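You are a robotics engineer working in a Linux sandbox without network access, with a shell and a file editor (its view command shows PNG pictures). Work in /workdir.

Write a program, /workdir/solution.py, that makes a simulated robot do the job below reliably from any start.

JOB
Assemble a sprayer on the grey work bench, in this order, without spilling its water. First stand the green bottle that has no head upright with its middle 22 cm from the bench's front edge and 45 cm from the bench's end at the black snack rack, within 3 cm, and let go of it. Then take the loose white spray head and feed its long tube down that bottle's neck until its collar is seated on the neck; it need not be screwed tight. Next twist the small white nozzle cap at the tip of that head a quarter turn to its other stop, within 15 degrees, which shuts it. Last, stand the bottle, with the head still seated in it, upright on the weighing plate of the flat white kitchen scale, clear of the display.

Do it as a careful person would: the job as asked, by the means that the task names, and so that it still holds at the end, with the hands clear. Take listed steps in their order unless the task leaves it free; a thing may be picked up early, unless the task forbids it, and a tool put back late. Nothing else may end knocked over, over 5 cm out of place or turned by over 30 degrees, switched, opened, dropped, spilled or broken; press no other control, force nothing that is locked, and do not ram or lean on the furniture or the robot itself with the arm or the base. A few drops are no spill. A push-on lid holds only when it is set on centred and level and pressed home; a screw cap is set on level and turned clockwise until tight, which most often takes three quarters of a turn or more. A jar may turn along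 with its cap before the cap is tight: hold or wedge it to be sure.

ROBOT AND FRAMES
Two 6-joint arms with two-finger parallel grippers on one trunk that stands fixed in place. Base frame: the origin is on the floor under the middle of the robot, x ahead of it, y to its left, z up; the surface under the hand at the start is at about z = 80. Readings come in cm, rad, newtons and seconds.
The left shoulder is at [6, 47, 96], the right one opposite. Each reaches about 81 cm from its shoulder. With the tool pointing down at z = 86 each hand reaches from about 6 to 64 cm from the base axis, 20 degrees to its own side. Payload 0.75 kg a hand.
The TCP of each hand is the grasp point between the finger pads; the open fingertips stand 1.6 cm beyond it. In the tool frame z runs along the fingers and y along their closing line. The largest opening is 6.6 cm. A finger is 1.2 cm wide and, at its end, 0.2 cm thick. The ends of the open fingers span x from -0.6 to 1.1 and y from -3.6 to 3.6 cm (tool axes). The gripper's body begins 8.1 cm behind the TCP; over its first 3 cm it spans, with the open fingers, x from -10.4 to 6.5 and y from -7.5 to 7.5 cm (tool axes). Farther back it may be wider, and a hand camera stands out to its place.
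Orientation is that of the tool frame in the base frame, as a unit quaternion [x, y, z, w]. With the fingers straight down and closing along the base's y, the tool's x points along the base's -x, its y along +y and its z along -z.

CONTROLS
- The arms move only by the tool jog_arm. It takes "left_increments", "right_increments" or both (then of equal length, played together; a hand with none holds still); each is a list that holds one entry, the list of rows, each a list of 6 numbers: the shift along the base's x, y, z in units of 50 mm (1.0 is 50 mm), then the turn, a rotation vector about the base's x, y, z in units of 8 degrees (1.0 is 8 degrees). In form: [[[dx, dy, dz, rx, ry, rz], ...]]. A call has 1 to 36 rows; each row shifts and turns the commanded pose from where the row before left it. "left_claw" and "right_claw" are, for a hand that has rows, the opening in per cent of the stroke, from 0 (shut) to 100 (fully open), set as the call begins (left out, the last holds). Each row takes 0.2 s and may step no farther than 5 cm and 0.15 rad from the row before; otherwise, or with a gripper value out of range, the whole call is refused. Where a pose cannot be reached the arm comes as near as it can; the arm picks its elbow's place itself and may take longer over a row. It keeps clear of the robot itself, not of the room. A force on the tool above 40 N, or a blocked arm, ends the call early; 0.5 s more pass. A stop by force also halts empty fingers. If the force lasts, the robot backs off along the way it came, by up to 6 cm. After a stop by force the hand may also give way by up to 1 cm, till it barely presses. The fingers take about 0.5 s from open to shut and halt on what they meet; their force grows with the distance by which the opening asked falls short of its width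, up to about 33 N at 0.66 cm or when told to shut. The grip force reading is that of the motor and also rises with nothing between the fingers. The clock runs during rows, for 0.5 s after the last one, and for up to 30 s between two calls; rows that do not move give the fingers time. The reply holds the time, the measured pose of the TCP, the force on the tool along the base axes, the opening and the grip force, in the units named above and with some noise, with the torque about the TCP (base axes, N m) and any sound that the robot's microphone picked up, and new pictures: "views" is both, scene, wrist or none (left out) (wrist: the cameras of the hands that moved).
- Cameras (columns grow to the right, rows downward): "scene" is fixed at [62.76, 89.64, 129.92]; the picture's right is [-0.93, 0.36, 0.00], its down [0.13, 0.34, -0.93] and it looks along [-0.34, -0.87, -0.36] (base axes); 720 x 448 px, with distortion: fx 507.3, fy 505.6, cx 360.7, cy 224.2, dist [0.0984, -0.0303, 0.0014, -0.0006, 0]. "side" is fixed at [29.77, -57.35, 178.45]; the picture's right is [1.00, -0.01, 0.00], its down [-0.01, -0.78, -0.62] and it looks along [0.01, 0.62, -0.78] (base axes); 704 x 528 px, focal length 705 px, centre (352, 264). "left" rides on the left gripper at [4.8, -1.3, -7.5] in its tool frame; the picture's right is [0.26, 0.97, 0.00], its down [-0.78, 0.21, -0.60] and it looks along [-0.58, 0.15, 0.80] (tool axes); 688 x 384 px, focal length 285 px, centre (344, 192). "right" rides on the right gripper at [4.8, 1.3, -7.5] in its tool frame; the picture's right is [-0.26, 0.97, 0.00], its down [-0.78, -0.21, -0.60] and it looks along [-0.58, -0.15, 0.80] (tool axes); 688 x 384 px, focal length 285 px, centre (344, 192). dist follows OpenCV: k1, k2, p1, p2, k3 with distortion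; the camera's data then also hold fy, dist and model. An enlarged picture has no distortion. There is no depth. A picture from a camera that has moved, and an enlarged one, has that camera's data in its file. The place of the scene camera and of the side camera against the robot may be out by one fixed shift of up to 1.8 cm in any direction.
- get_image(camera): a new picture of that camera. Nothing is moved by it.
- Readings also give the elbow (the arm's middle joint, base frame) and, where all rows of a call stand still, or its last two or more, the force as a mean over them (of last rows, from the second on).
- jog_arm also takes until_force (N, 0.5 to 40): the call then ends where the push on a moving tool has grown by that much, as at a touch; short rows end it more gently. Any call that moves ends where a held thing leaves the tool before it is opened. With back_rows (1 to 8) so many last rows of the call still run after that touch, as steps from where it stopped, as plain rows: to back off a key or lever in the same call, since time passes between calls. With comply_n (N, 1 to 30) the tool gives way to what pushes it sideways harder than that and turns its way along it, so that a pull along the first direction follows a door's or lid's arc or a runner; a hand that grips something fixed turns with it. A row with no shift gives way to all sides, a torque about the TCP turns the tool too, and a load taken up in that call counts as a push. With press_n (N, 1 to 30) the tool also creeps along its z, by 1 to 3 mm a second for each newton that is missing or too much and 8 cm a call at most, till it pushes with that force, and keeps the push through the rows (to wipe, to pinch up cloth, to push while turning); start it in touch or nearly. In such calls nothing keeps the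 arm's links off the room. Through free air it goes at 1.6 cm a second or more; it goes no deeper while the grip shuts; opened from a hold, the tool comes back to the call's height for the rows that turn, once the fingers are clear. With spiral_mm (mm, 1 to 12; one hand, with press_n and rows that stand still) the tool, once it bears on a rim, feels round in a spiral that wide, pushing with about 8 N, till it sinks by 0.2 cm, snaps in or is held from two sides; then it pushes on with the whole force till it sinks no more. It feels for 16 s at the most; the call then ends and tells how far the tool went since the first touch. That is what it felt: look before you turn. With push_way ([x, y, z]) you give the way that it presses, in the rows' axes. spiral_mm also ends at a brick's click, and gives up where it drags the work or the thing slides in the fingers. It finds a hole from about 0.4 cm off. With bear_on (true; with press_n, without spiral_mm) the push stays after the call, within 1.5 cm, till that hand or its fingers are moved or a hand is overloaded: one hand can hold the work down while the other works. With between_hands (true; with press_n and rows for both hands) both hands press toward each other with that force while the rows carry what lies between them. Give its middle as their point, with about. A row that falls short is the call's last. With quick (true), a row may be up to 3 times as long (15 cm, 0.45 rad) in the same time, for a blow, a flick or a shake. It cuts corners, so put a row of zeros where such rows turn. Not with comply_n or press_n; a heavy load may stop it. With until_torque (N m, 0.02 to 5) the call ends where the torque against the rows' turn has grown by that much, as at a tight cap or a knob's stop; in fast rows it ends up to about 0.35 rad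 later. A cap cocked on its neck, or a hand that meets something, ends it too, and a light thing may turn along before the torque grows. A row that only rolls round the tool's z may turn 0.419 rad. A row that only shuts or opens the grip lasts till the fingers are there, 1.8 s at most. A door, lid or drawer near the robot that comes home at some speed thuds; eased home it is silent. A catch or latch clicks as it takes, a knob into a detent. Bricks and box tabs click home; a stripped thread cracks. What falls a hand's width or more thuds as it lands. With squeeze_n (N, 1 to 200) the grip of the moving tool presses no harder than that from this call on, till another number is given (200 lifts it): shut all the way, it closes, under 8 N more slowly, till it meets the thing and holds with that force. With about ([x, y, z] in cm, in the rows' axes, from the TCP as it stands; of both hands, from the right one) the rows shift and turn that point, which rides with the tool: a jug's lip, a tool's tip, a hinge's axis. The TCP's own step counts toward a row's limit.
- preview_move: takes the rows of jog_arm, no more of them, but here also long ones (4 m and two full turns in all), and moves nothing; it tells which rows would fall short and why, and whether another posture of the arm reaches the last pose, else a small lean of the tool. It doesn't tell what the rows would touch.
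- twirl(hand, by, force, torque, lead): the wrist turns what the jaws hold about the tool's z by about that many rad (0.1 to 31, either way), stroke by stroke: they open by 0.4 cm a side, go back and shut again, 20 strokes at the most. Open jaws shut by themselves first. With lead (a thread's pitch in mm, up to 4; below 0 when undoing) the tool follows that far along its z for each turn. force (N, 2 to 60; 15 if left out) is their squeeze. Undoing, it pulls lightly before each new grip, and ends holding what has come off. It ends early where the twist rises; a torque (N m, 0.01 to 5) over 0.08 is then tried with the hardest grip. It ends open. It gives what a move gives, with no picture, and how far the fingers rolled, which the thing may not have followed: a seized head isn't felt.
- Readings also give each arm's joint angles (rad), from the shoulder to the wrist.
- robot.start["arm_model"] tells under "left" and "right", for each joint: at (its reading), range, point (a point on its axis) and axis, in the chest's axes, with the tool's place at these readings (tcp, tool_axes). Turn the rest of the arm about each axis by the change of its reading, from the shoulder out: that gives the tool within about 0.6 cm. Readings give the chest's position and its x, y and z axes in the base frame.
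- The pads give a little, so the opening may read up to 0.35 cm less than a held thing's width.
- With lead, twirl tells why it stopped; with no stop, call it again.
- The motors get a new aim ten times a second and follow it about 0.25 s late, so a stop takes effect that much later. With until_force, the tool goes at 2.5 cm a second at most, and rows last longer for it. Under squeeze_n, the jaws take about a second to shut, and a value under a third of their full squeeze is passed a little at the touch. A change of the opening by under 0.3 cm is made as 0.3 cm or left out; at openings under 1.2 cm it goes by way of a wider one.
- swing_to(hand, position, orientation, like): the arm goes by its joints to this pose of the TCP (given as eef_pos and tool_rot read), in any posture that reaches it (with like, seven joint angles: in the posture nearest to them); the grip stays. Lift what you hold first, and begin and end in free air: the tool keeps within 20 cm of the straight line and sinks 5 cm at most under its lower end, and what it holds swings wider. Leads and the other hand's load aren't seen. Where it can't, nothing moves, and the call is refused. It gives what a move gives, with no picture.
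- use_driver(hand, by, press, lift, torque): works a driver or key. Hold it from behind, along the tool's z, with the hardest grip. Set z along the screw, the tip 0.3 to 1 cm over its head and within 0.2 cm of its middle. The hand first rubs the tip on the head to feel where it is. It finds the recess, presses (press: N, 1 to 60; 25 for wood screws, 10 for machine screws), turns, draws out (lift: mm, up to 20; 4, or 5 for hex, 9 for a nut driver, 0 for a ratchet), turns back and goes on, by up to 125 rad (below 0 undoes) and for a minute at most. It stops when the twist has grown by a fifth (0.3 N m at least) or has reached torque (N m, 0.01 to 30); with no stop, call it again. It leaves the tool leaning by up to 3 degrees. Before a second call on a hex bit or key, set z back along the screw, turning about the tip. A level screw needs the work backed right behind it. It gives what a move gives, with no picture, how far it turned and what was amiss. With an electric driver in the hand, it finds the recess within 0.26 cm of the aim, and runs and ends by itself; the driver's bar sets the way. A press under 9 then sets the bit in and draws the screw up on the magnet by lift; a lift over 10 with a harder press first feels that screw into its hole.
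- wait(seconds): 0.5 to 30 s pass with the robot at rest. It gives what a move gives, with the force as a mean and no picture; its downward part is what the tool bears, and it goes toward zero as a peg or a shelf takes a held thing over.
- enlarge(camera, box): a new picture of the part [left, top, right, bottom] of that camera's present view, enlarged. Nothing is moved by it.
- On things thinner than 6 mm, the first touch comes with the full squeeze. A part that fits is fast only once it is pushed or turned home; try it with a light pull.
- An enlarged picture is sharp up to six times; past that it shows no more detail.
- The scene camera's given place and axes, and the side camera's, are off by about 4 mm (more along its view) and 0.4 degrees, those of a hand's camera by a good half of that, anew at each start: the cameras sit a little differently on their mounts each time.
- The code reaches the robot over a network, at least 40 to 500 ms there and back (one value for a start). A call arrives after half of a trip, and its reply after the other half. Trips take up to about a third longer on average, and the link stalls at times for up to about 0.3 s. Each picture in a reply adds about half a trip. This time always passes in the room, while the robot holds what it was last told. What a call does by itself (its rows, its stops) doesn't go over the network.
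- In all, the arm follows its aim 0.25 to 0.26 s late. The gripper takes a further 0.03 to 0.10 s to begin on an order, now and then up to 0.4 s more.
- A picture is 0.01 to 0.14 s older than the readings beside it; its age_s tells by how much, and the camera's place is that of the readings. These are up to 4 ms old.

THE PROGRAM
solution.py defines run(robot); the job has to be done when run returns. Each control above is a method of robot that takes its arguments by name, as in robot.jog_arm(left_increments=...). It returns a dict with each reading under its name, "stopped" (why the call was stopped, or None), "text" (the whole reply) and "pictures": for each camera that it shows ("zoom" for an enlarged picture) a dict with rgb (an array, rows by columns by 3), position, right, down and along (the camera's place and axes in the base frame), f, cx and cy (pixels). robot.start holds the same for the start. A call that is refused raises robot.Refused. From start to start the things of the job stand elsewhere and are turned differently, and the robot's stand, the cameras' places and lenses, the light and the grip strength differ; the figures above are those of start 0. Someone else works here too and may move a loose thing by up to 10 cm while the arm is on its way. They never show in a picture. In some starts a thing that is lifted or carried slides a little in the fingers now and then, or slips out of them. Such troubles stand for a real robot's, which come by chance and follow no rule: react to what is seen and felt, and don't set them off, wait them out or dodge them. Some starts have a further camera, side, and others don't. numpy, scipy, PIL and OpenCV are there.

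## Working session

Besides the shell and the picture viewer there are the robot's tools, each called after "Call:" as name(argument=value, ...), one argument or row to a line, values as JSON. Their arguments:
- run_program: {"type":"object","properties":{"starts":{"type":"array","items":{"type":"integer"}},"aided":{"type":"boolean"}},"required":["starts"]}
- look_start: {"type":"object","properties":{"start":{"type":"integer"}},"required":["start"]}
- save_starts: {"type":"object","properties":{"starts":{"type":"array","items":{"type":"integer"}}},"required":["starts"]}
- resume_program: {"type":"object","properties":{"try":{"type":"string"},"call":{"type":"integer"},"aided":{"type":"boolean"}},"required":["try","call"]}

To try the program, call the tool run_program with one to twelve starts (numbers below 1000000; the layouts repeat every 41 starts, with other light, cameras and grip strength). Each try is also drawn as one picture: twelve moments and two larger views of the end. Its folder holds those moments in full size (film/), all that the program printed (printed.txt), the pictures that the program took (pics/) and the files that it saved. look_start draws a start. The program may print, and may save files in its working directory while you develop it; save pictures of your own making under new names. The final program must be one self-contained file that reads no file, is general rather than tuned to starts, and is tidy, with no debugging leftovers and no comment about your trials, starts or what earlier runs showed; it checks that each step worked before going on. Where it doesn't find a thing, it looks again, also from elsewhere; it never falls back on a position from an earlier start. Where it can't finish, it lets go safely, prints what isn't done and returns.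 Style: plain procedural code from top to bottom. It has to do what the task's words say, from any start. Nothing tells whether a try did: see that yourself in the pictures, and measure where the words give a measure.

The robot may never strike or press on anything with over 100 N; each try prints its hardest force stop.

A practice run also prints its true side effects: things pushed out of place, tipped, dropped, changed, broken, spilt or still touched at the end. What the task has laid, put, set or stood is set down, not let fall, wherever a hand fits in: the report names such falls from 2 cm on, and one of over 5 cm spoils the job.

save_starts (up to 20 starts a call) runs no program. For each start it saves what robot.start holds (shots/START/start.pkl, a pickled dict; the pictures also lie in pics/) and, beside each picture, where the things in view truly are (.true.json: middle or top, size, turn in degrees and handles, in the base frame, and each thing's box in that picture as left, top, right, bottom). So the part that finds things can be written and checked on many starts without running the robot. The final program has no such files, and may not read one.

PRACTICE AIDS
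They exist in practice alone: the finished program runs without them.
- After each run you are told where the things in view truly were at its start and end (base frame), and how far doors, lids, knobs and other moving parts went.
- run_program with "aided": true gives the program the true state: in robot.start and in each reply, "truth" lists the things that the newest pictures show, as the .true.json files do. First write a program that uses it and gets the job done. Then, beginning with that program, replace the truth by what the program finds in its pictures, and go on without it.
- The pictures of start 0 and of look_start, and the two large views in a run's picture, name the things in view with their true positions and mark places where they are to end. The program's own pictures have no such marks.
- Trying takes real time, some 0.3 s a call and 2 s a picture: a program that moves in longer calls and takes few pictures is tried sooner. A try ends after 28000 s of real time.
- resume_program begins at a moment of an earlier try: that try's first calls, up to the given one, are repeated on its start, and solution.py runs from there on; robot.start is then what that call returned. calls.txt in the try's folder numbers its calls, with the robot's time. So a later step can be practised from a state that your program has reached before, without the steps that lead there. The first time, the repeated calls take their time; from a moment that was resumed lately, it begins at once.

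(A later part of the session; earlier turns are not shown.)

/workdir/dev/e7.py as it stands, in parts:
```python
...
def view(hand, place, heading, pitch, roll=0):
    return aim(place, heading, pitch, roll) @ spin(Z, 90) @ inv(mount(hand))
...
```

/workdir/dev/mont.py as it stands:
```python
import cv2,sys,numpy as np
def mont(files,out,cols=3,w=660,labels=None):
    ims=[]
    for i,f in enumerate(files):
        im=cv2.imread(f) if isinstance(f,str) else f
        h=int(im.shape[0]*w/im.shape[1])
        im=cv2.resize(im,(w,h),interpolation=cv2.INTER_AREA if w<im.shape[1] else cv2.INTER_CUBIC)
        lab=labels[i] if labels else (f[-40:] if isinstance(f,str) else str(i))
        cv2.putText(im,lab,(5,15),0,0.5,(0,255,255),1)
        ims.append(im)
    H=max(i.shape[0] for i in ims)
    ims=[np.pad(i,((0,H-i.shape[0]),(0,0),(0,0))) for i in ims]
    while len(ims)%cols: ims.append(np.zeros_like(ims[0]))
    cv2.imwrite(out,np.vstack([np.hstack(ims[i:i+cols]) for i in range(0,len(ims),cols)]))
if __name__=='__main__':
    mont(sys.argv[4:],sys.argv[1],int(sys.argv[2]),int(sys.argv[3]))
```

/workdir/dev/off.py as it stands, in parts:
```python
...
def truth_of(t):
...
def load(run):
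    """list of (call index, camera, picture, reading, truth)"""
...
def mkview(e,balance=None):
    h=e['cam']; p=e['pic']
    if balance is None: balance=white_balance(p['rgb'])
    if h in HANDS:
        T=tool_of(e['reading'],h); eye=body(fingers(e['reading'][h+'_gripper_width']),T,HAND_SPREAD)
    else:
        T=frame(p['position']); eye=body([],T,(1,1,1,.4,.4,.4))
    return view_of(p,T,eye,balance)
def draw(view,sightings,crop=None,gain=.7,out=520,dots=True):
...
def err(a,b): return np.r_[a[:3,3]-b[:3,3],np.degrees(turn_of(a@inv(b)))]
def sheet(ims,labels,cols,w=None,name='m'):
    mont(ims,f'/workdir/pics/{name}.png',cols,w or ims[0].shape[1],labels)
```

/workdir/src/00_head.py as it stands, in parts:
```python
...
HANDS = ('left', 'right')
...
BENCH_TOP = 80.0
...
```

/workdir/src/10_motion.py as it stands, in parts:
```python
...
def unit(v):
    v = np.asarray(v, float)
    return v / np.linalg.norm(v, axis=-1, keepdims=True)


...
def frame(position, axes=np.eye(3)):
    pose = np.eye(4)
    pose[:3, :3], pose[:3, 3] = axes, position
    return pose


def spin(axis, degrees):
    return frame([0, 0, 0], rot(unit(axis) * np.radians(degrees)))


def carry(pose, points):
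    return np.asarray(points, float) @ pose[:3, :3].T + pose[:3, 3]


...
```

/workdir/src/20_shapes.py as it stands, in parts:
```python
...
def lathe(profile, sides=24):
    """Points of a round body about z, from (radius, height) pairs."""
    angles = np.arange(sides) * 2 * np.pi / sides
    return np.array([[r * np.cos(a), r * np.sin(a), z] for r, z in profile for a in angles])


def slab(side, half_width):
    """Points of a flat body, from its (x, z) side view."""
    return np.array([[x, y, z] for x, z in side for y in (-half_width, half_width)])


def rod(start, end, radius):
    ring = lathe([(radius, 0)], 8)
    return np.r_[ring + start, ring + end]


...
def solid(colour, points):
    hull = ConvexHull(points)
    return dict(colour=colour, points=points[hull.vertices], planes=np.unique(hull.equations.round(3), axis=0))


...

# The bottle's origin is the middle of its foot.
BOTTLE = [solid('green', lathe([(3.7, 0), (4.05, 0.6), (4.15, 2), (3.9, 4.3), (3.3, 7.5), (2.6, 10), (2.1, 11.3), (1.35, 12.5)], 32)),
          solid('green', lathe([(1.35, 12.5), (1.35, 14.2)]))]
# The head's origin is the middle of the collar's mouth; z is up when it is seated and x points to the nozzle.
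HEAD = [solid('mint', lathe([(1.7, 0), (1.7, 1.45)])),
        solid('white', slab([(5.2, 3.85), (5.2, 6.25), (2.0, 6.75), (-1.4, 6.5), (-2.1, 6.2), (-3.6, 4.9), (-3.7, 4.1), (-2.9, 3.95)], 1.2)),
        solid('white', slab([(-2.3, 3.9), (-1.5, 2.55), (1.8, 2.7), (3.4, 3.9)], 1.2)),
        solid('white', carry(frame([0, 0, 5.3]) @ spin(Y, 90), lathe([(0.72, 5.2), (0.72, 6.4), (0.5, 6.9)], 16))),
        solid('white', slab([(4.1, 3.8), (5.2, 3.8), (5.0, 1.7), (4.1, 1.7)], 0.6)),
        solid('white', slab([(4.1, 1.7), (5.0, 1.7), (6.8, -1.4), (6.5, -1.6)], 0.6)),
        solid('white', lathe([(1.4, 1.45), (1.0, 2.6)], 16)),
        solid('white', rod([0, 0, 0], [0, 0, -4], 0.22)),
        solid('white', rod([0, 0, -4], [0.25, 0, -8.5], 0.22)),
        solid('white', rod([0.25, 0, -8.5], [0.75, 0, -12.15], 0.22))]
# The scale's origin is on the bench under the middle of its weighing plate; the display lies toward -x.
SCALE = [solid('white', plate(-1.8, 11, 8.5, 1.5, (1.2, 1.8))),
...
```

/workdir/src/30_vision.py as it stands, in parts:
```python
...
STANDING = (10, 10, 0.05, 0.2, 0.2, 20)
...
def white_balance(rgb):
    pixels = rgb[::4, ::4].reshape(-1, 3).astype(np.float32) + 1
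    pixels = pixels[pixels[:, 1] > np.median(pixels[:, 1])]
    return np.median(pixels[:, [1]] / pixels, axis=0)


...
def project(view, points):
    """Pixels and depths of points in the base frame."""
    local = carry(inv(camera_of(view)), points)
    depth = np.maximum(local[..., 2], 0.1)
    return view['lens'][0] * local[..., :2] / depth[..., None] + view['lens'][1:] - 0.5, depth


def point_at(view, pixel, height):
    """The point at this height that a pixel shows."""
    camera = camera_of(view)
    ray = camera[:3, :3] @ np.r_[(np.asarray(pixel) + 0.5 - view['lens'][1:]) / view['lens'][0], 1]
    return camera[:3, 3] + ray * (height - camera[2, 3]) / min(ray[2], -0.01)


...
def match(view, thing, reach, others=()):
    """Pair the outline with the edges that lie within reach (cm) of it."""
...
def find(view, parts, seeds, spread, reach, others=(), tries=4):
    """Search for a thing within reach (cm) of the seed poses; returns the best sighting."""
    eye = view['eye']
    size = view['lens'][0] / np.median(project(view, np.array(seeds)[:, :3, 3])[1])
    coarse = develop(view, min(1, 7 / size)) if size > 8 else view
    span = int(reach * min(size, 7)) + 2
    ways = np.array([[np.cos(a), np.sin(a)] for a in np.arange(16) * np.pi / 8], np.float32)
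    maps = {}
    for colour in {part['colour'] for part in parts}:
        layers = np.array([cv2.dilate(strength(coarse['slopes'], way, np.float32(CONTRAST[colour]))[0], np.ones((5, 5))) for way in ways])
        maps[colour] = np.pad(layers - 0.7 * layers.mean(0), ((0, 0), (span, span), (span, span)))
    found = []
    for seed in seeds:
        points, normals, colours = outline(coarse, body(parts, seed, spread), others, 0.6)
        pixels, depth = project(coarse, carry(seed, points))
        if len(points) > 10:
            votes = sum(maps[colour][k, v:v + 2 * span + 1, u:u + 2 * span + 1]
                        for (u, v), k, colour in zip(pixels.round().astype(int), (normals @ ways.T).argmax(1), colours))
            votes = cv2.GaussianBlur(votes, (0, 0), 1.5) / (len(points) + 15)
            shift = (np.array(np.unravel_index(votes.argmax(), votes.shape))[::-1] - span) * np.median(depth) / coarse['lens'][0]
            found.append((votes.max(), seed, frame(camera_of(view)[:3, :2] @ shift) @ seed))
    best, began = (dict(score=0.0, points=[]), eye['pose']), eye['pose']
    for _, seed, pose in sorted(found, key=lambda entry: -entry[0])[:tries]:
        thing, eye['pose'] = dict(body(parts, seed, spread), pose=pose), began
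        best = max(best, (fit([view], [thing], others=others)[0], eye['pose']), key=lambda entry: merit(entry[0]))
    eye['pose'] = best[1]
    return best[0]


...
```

View /workdir/pics/m.png

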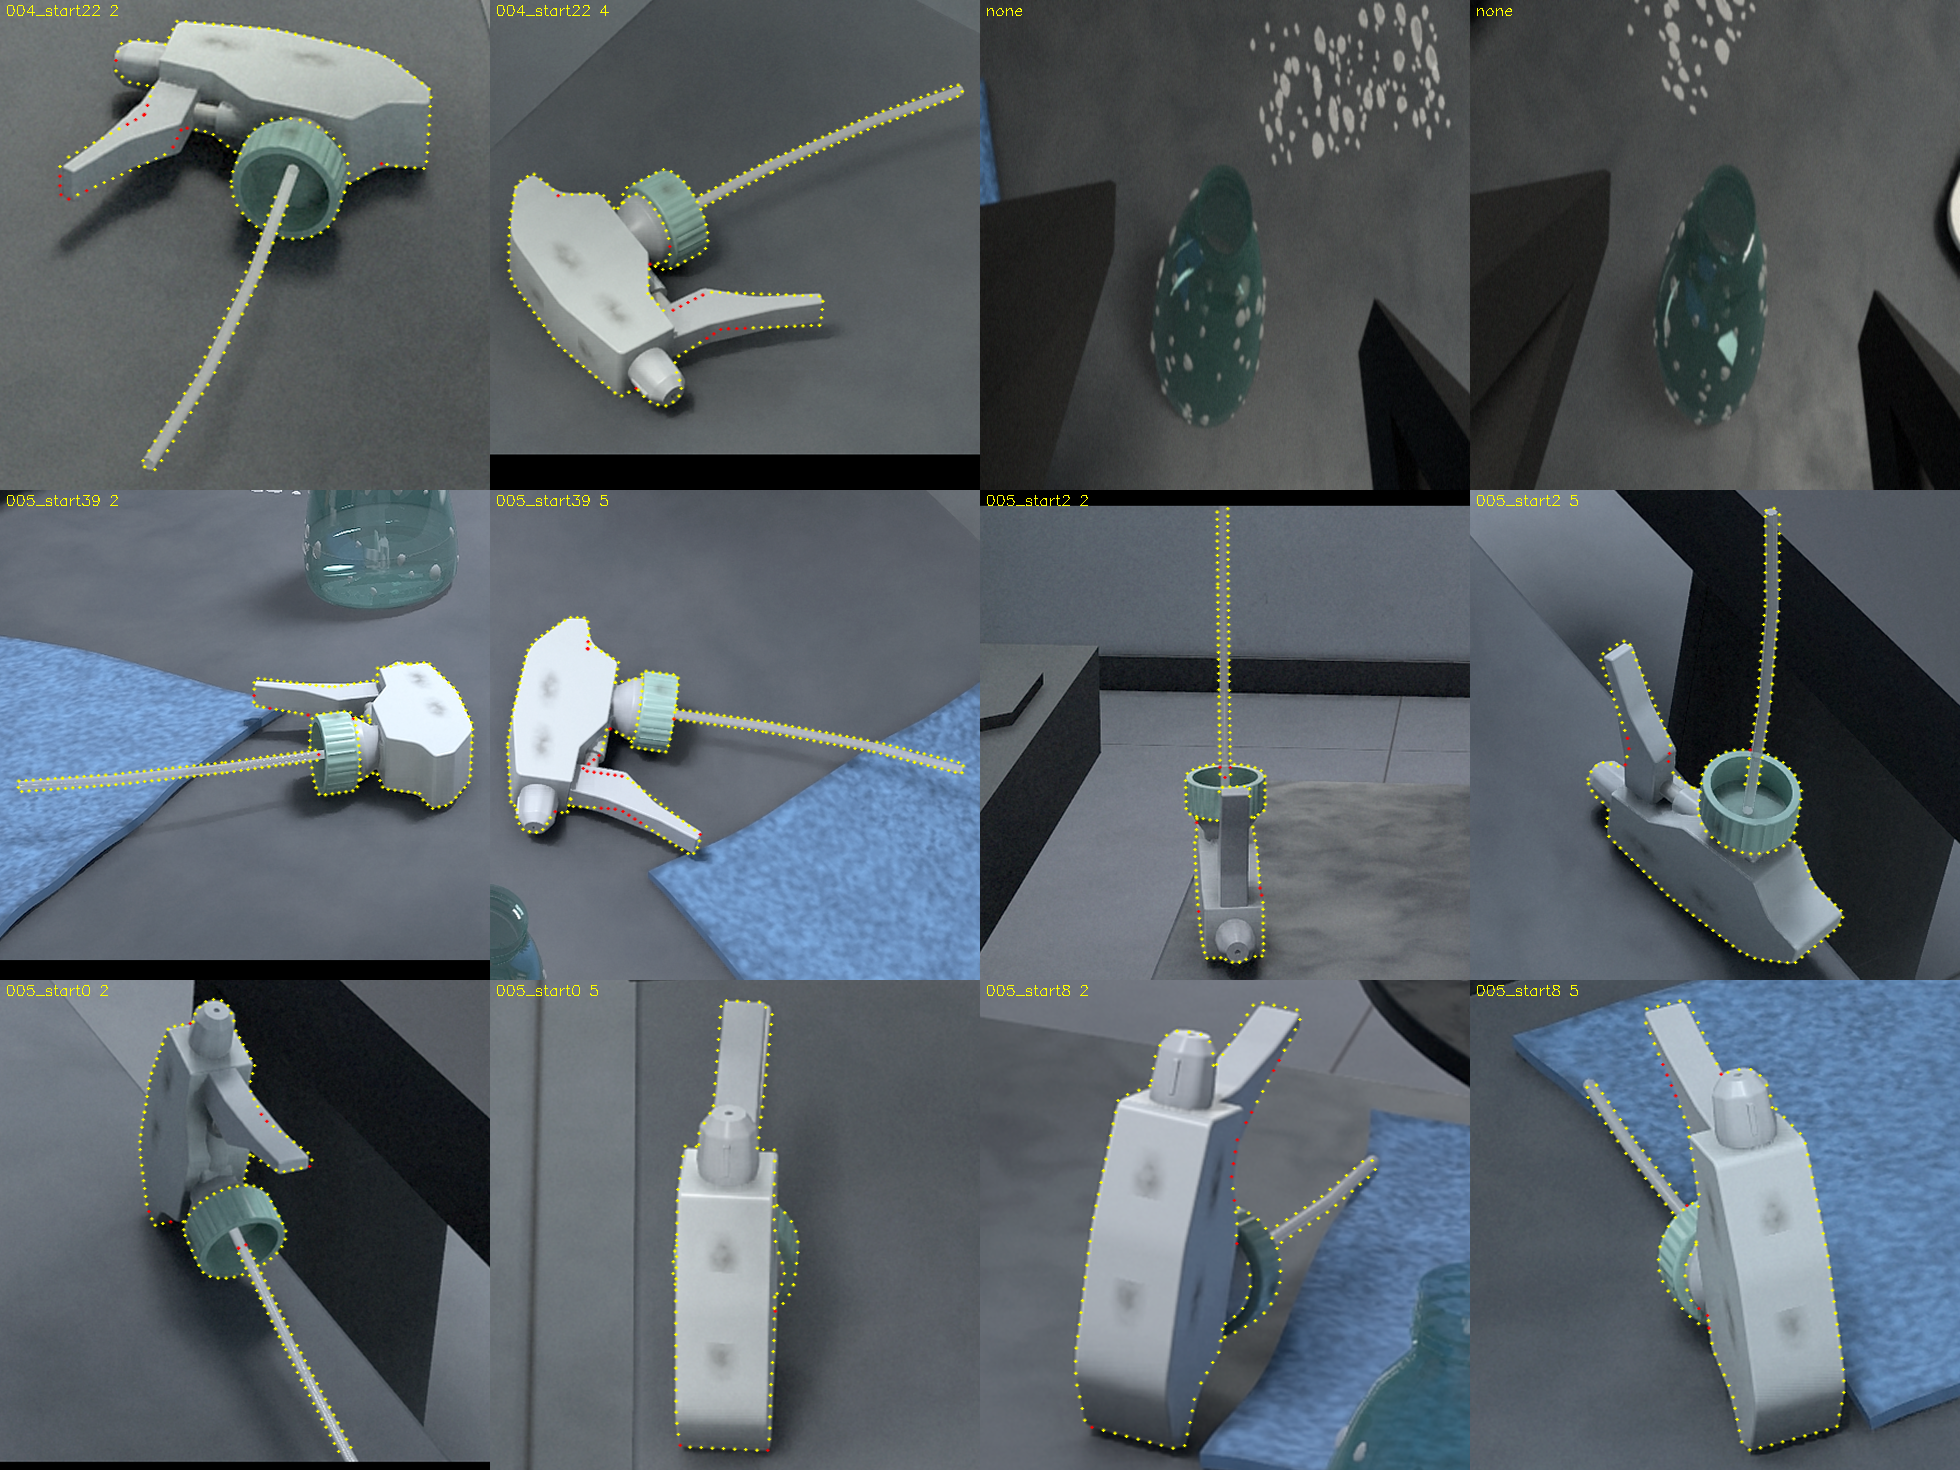

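```bash
cd /workdir && cat > dev/t2.py <<'E'
exec(open('/workdir/dev/off.py').read())
from scipy.optimize import least_squares
which=sys.argv[1]
def P2(a): return np.reshape(a,(-1,2))
if which=='head':
    p0=dict(collar=[1.7,0,1.45],hood=[5.2,3.85,5.2,6.25,2.0,6.75,-1.4,6.5,-2.1,6.2,-3.6,4.9,-3.7,4.1,-2.9,3.95],w=[1.2,.6],
      low=[-2.3,3.9,-1.5,2.55,1.8,2.7,3.4,3.9],noz=[.72,.72,6.4,.5,6.9],t1=[3.7,3.8,4.9,3.8,5.3,1.5,3.7,1.7],t2=[6.8,-1.4,6.5,-1.6],stem=[1.25,1.0,.9],tube=[.22,0,.25,.75,-12.15],pump=[.5,2.6,2.9])
    def build(p):
        t1=P2(p['t1']); tb=p['tube']
        return [('mint',lathe([(p['collar'][0],p['collar'][1]),(p['collar'][0],p['collar'][2])])),('white',slab(P2(p['hood']),p['w'][0])),('white',slab(P2(p['low']),p['w'][0])),
         ('white',carry(frame([0,0,5.3])@spin(Y,90),lathe([(p['noz'][0],5.2),(p['noz'][1],p['noz'][2]),(p['noz'][3],p['noz'][4])],16))),
         ('white',slab(t1,p['w'][1])),('white',slab(np.r_[t1[2:],P2(p['t2'])],p['w'][1])),('white',lathe([(p['stem'][0],1.45),(p['stem'][1],2.1),(p['stem'][2],2.7)],16)),
         ('white',rod([0,0,0],[tb[1],0,-4],tb[0])),('white',rod([tb[1],0,-4],[tb[2],0,-8.5],tb[0])),('white',rod([tb[2],0,-8.5],[tb[3],0,tb[4]],tb[0]))]
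else:
    zs=[0,.3,.8,2,3.2,4.5,6,7.5,8.8,10,11.3,12.5]
    p0=dict(r=list(np.interp(zs,[0,.6,2,4.3,7.5,10,11.3,12.5],[3.7,4.05,4.15,3.9,3.3,2.6,2.1,1.35])),neck=[1.35,1.35,14.2])
    def build(p): return [('green',lathe(list(zip(p['r'],zs)),32)),('green',lathe([(p['neck'][0],12.5),(p['neck'][1],p['neck'][2])]))]
keys=list(p0); x0=np.concatenate([p0[k] for k in keys]).astype(float); cuts=np.cumsum([len(p0[k]) for k in keys])[:-1]
def un(x): return dict(zip(keys,np.split(x,cuts)))
S=[]; parts=[solid(*a) for a in build(p0)]
for run in sorted(glob.glob('runs/005*'))+['runs/004_start22']:
    E=load(run[5:])
    for e in E:
        if e['zoom'] and which in e['truth'] and (e['cam'] not in HANDS or which=='bottle'):
            v=mkview(e,white_balance([x for x in E if x['cam']==e['cam']][0]['pic']['rgb']))
            s=find(v,parts,[e['truth'][which]],(.2,.2,.2,.5,.5,.5),3)
            if s['score']>.55 and len(s['points'])>100: S.append(s)
print(len(S),np.mean([s['score'] for s in S]))
x=x0.copy()
for it in range(5):
    parts=[solid(*a) for a in build(un(x))]; data=[]
    for s in S:
        s['thing']['parts']=parts; s=fit([s['view']],[s['thing']],(.3,.3,.3))[0]; s=match(s['view'],s['thing'],.4 if it<2 else .2)
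        d=np.array([np.abs((s['points']@q['planes'][:,:3].T+q['planes'][:,3]).max(1)) for q in parts]); own=d.argmin(0)
        data.append((s,own,s['view']['lens'][0]/np.median(project(s['view'],carry(s['thing']['pose'],s['points']))[1])))
    def res(x):
        B=build(un(x)); out=[]
        for s,own,size in data:
            r=np.zeros(len(own))
            for i,(c,V) in enumerate(B):
                m=own==i
                if m.any(): r[m]=((s['pixels'][m]*s['normals'][m]).sum(1)-(s['normals'][m]@project(s['view'],carry(s['thing']['pose'],V))[0].T).max(1))/size
            out.append(r*s['weights'])
        return np.r_[np.concatenate(out),(x-x0)*.15]
    x=least_squares(res,x,loss='cauchy',f_scale=.06,max_nfev=6).x
    print(it,np.mean([d[0]['score'] for d in data]),np.median(abs(res(x))))
for k,v in un(x).items(): print(k,v.round(2).tolist())
E
timeout 550 python3 dev/t2.py head & timeout 550 python3 dev/t2.py bottle > /tmp/b.txt; wait; cat /tmp/b.txt
```

```text
47 0.7878451546449876
0 0.7763336099562002 0.014514340245561617
1 0.8012163440002354 0.012029715301242644
2 0.8161405234264582 0.010482030462644102
3 0.8182372552966651 0.010314439660957908
4 0.8196553334239574 0.010372313205861614
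collar [1.7, 0.01, 1.39]
hood [5.17, 3.98, 5.08, 6.27, 2.09, 6.77, -1.4, 6.5, -2.1, 6.17, -3.61, 4.92, -3.64, 4.1, -2.56, 3.8]
w [1.22, 0.54]
low [-2.42, 3.81, -1.5, 2.6, 1.83, 2.74, 3.39, 3.89]
noz [0.78, 0.69, 6.54, 0.44, 6.95]
t1 [3.72, 3.82, 5.21, 3.92, 5.35, 1.45, 3.79, 1.89]
t2 [6.73, -1.39, 6.52, -1.53]
stem [1.4, 1.0, 1.04]
tube [0.19, -0.03, 0.26, 0.83, -12.16]
pump [0.5, 2.6, 2.9]
18 0.7185341387346965
0 0.7008798137835441 0.017321937432251903
1 0.7296954014942778 0.013557030874577146
2 0.7476291160423393 0.012049680249716761
3 0.7483758807991397 0.011933686659982764
4 0.7477698571526462 0.011442541063180618
r [3.49, 3.91, 4.1, 4.17, 4.03, 3.87, 3.58, 3.29, 2.94, 2.62, 2.1, 1.35]
neck [1.4, 1.32, 14.01]
```

```bash
cd /workdir && python3 - <<'E'
s=open('src/20_shapes.py').read()
a=s.index("# The bottle's origin"); b=s.index("# The scale's origin")
s=s[:a]+'''# The bottle's origin is the middle of its foot.
BOTTLE = [solid('green', lathe([(3.5, 0), (3.9, 0.3), (4.1, 0.8), (4.17, 2), (3.87, 4.5), (3.29, 7.5), (2.62, 10), (2.1, 11.3), (1.35, 12.5)], 32)),
          solid('green', lathe([(1.37, 12.5), (1.37, 14.1)]))]
# The head's origin is the middle of the collar's mouth; z is up when it is seated and x points to the nozzle.
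COLLAR = solid('mint', lathe([(1.7, 0), (1.7, 1.4)]))
STEM = solid('white', lathe([(1.35, 1.4), (1.0, 2.7)], 16))
HOOD = [solid('white', slab([(5.15, 3.95), (5.1, 6.27), (2.1, 6.77), (-1.4, 6.5), (-2.1, 6.17), (-3.6, 4.92), (-3.65, 4.1), (-2.5, 3.8)], 1.22)),
        solid('white', slab([(-2.45, 3.85), (-1.5, 2.6), (1.83, 2.74), (3.4, 3.9)], 1.22))]
NOZZLE = solid('white', carry(frame([0, 0, 5.3]) @ spin(Y, 90), lathe([(0.78, 5.15), (0.69, 6.55), (0.44, 6.95)], 16)))
TRIGGER = [solid('white', slab([(3.72, 3.9), (5.2, 3.95), (5.35, 1.45), (3.8, 1.9)], 0.54)),
           solid('white', slab([(5.35, 1.45), (3.8, 1.9), (6.73, -1.39), (6.52, -1.53)], 0.54))]
TUBE_LINE = np.array([[0, 0, 0], [0, 0, -4], [0.26, 0, -8.5], [0.83, 0, -12.15]])
TUBE = [solid('white', rod(a, b, 0.2)) for a, b in zip(TUBE_LINE, TUBE_LINE[1:])]
HEAD = [COLLAR, STEM, *HOOD, NOZZLE, *TRIGGER, *TUBE]
'''+s[b:]
open('src/20_shapes.py','w').write(s)
E
cat > dev/t3.py <<'E'
exec(open('/workdir/dev/off.py').read())
for s in (0,3,8,2,14,16,23,22,39,4,5,6,7):
    import json
    th={}
    for f in glob.glob(f'shots/{s}/pics/*.true.json'):
        for t in json.load(open(f))['things']:
            if t['name']!='trigger' or t['centre'][2]<100: th[t['name']+str(t.get('pivot'))]=t
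    T=truth_of(list(th.values()))
    if 'head' in T:
        H=T['head']; allp=np.vstack([p['points'] for p in HEAD])
        print(s,'up in head frame',H[2,:3],'z',round(H[2,3],2),'lowest',carry(H,allp)[:,2].min().round(2),'xy',H[:2,3]-T['corner'][:2])
E
python3 dev/t3.py
```

```text
0 up in head frame [ 0.97 -0.    0.26] z 82.51 lowest 79.97 xy [  3.   -17.02]
3 up in head frame [ 0.97 -0.01  0.26] z 82.51 lowest 79.98 xy [  4.25 -18.51]
8 up in head frame [ 0.97 -0.    0.23] z 82.62 lowest 80.02 xy [ 28.91 -19.36]
2 up in head frame [-0.03  0.   -1.  ] z 86.96 lowest 80.13 xy [  2.54 -22.95]
14 up in head frame [-0.15  0.   -0.99] z 87.07 lowest 80.06 xy [ 21.23 -21.8 ]
16 up in head frame [ 0.09  0.   -1.  ] z 86.68 lowest 80.08 xy [ 27.42 -20.54]
23 up in head frame [ 0.09 -0.   -1.  ] z 86.68 lowest 80.08 xy [ 17.66 -22.18]
22 up in head frame [-0.01  1.   -0.07] z 81.72 lowest 79.93 xy [  8.53 -17.06]
39 up in head frame [-0.01  1.   -0.07] z 81.73 lowest 79.94 xy [ 24.89 -20.18]
4 up in head frame [0.97 0.   0.26] z 82.52 lowest 79.98 xy [  5.95 -18.4 ]
5 up in head frame [0.97 0.   0.26] z 82.51 lowest 79.98 xy [  2.65 -18.21]
6 up in head frame [0.97 0.   0.26] z 82.52 lowest 79.98 xy [ 24.15 -17.5 ]
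7 up in head frame [0.97 0.   0.26] z 82.52 lowest 79.98 xy [ 18.95 -18.3 ]
```

```bash
cd /workdir && cat > src/35_finding.py <<'E'

# ---------------------------------------------------------------- finding the things

# The ways in which the loose head can lie, as the direction that is up in its own frame.
RESTS = ((0.97, 0, 0.26), (0, 0, -1), (0, 1, -0.07), (0, -1, -0.07))
LYING = (10, 10, 0.4, 5, 5, 20)


def patches(view, mask, least, most):
    """The middles (pixels) of the patches over the bench whose area (cm2) is in this range, the largest first."""
    count, _, stats, middles = cv2.connectedComponentsWithStats(cv2.morphologyEx(mask.astype(np.uint8), cv2.MORPH_CLOSE, np.ones((5, 5))))
    found = []
    for area, middle in zip(stats[1:, cv2.CC_STAT_AREA], middles[1:]):
        place = point_at(view, middle, BENCH_TOP + 3)
        area = area * (project(view, place)[1] / view['lens'][0]) ** 2
        if least < area < most and 15 < place[0] < 88 and -45 < place[1] < 60:
            found.append((-area, tuple(middle)))
    return [middle for _, middle in sorted(found)[:5]]


def tones(view):
    """Brightness and greenness against those of the bench."""
    shades = view['shades']
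    bench = np.median(shades[shades[..., 0] > np.median(shades[..., 0])], axis=0)
    return np.moveaxis(cv2.GaussianBlur(shades, (0, 0), 1.0) - bench, -1, 0)


def resting(up, heading):
    """The pose of the head when it lies over the origin with this side up."""
    lean = np.cross(unit(up), Z) + 1e-6 * Y
    pose = spin(Z, heading) @ spin(lean, np.degrees(np.arccos(unit(up)[2])))
    return frame(Z * (BENCH_TOP - min(carry(pose, part['points'])[:, 2].min() for part in HEAD))) @ pose


def find_bottle(view, others=()):
    bright, green = tones(view)
    seeds = [frame(point_at(view, pixel, BENCH_TOP + 5) - 5 * Z) for pixel in patches(view, (green > 0.12) & (bright < 0.1), 15, 300)]
    return find(view, BOTTLE, seeds, STANDING, 5, others, 2)


def find_head(view, others=()):
    bright, green = tones(view)
    seeds = []
    for pose in [resting(up, heading) for up in RESTS for heading in range(0, 360, 12)]:
        collar = carry(pose, 0.7 * Z)
        seeds += [frame(point_at(view, pixel, collar[2]) - collar) @ pose for pixel in patches(view, (green > 0.08) & (bright > -0.3), 0.4, 16)]
    return find(view, HEAD, seeds, LYING, 2.5, others, 6)


def find_scale(view, others=()):
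    seeds = [frame(point_at(view, pixel, BENCH_TOP + 1.8) - 1.8 * Z) @ spin(Z, heading) @ frame(1.8 * X)
             for pixel in patches(view, tones(view)[0] > 0.35, 100, 700) for heading in range(0, 360, 10)]
    return find(view, SCALE, seeds, STANDING, 6, others)

E
python3 - <<'E'
s=open('/workdir/src/30_vision.py').read()
s=s.replace("""    eye = view['eye']
    size = view""","""    eye, nothing = view['eye'], dict(score=0.0, points=[])
    if not seeds:
        return nothing
    size = view""").replace("(dict(score=0.0, points=[]), eye['pose']), eye","(nothing, eye['pose']), eye")
open('/workdir/src/30_vision.py','w').write(s)
s=open('/workdir/src/35_finding.py').read()
s=s.replace("""    seeds = []
    for pose in""","""    pixels, seeds = patches(view, (green > 0.08) & (bright > -0.3), 0.4, 16), []
    for pose in""").replace("for pixel in patches(view, (green > 0.08) & (bright > -0.3), 0.4, 16)]","for pixel in pixels]")
open('/workdir/src/35_finding.py','w').write(s)
E
cat > dev/t4.py <<'E'
exec(open('/workdir/dev/off.py').read())
ims=[];lab=[]
for run in ['011_start0','011_start2','011_start22','011_start8']:
    E=[e for e in load(run) if e['cam']=='left']
    for e in [E[k] for k in (1,5,8)]:
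        ss=[]; txt=''
        for name,fn in (('bottle',find_bottle),('head',find_head),('scale',find_scale)):
            v=mkview(e); t=time.time(); s=fn(v)
            txt+=' | %s %.2f %d'%(name[0],s['score'],len(s['points']))
            if len(s['points']):
                txt+=' %s %.1fs'%(err(s['thing']['pose'],e['truth'][name]).round(1)[[0,1,2,5] if name!='head' else slice(0,6)],time.time()-t)
                im=draw(v,[s],out=660); ss.append(im)
        print(run,e['i'],txt)
        base=draw(v,[],out=660); im=base.copy()
        for i in ss: m=(i!=base).any(-1); im[m]=i[m]
        ims.append(im); lab.append(run+' %d'%e['i'])
sheet(ims,lab,3)
E
python3 dev/t4.py
```

```text
011_start0 3  | b 0.61 118 [-0.1 -1.  -0.   2.4] 1.1s | h 0.82 185 [-1.4 -0.8  0.  -0.7  2.7 -1.4] 2.4s | s 0.67 64 [-8.5 -1.5  0.  88.8] 2.1s
011_start0 12  | b 0.55 130 [ 1.3 -4.3 -0.   5.8] 1.1s | h 0.73 174 [-0.3 -1.2  0.2 -0.8  0.3 -1.3] 2.4s | s 0.89 127 [-2.3 -1.1  0.  -0.8] 2.1s
011_start0 19  | b 0.68 108 [ 0.8 -0.8 -0.  -4.9] 1.1s | h 0.79 148 [-1.4 -0.4  0.2  0.2  1.7  0.2] 3.3s | s 0.81 77 [-1.3  0.2 -0.   1. ] 2.1s
011_start2 3  | b 0.69 124 [ 0.1  0.3 -0.   3. ] 1.0s | h 0.72 169 [-1.5  0.4 -0.   0.3  2.9  1. ] 2.8s | s 0.94 30 [ -4.5  -3.2   0.  -90. ] 2.1s
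011_start2 12  | b 0.72 135 [ 0.8 -0.6  0.  -0.7] 1.0s | h 0.55 111 [   0.8   -4.    -4.4  -24.8  133.7 -110.3] 2.4s | s 0.91 121 [ 0.9 -1.   0.   1.5] 2.2s
011_start2 19  | b 0.77 53 [-1.4 -0.1 -0.  -6.5] 1.1s | h 0.75 47 [-0.9 -0.1 -0.1  1.2  2.4  1.8] 3.2s | s 0.00 0
011_start22 3  | b 0.36 126 [  0.3   1.8   0.  -12. ] 1.0s | h 0.63 180 [-2.   0.7  0.2 -1.4 -0.4  0.5] 2.6s | s 0.00 0
011_start22 12  | b 0.43 135 [ 2.7 -0.1 -0.   3.4] 1.1s | h 0.62 223 [-1.   0.2  0.2  0.6 -1.   2.7] 2.4s | s 0.72 191 [1.8 0.7 0.  1.8] 2.1s
011_start22 19  | b 0.00 0 | h 0.76 205 [-1.8 -0.1  0.4  1.4  0.3  2.5] 2.6s | s 0.71 113 [1.2 0.9 0.  2.6] 2.1s
011_start8 3  | b 0.62 126 [-0.9  1.4  0.   5.9] 1.0s | h 0.67 189 [-2.6 -0.1 -0.1 -2.4  0.4  3.9] 2.4s | s 0.00 0
011_start8 12  | b 0.64 136 [5.5 1.8 0.  0.7] 1.0s | h 0.66 169 [1.8 1.9 0.1 0.5 1.2 5.2] 2.4s | s 0.78 190 [ 6.1  2.5 -0.   4.4] 2.1s
011_start8 19  | b 0.00 0 | h 0.78 191 [-1.7 -1.6  0.  -3.4  1.8  3.5] 3.0s | s 0.00 0
```

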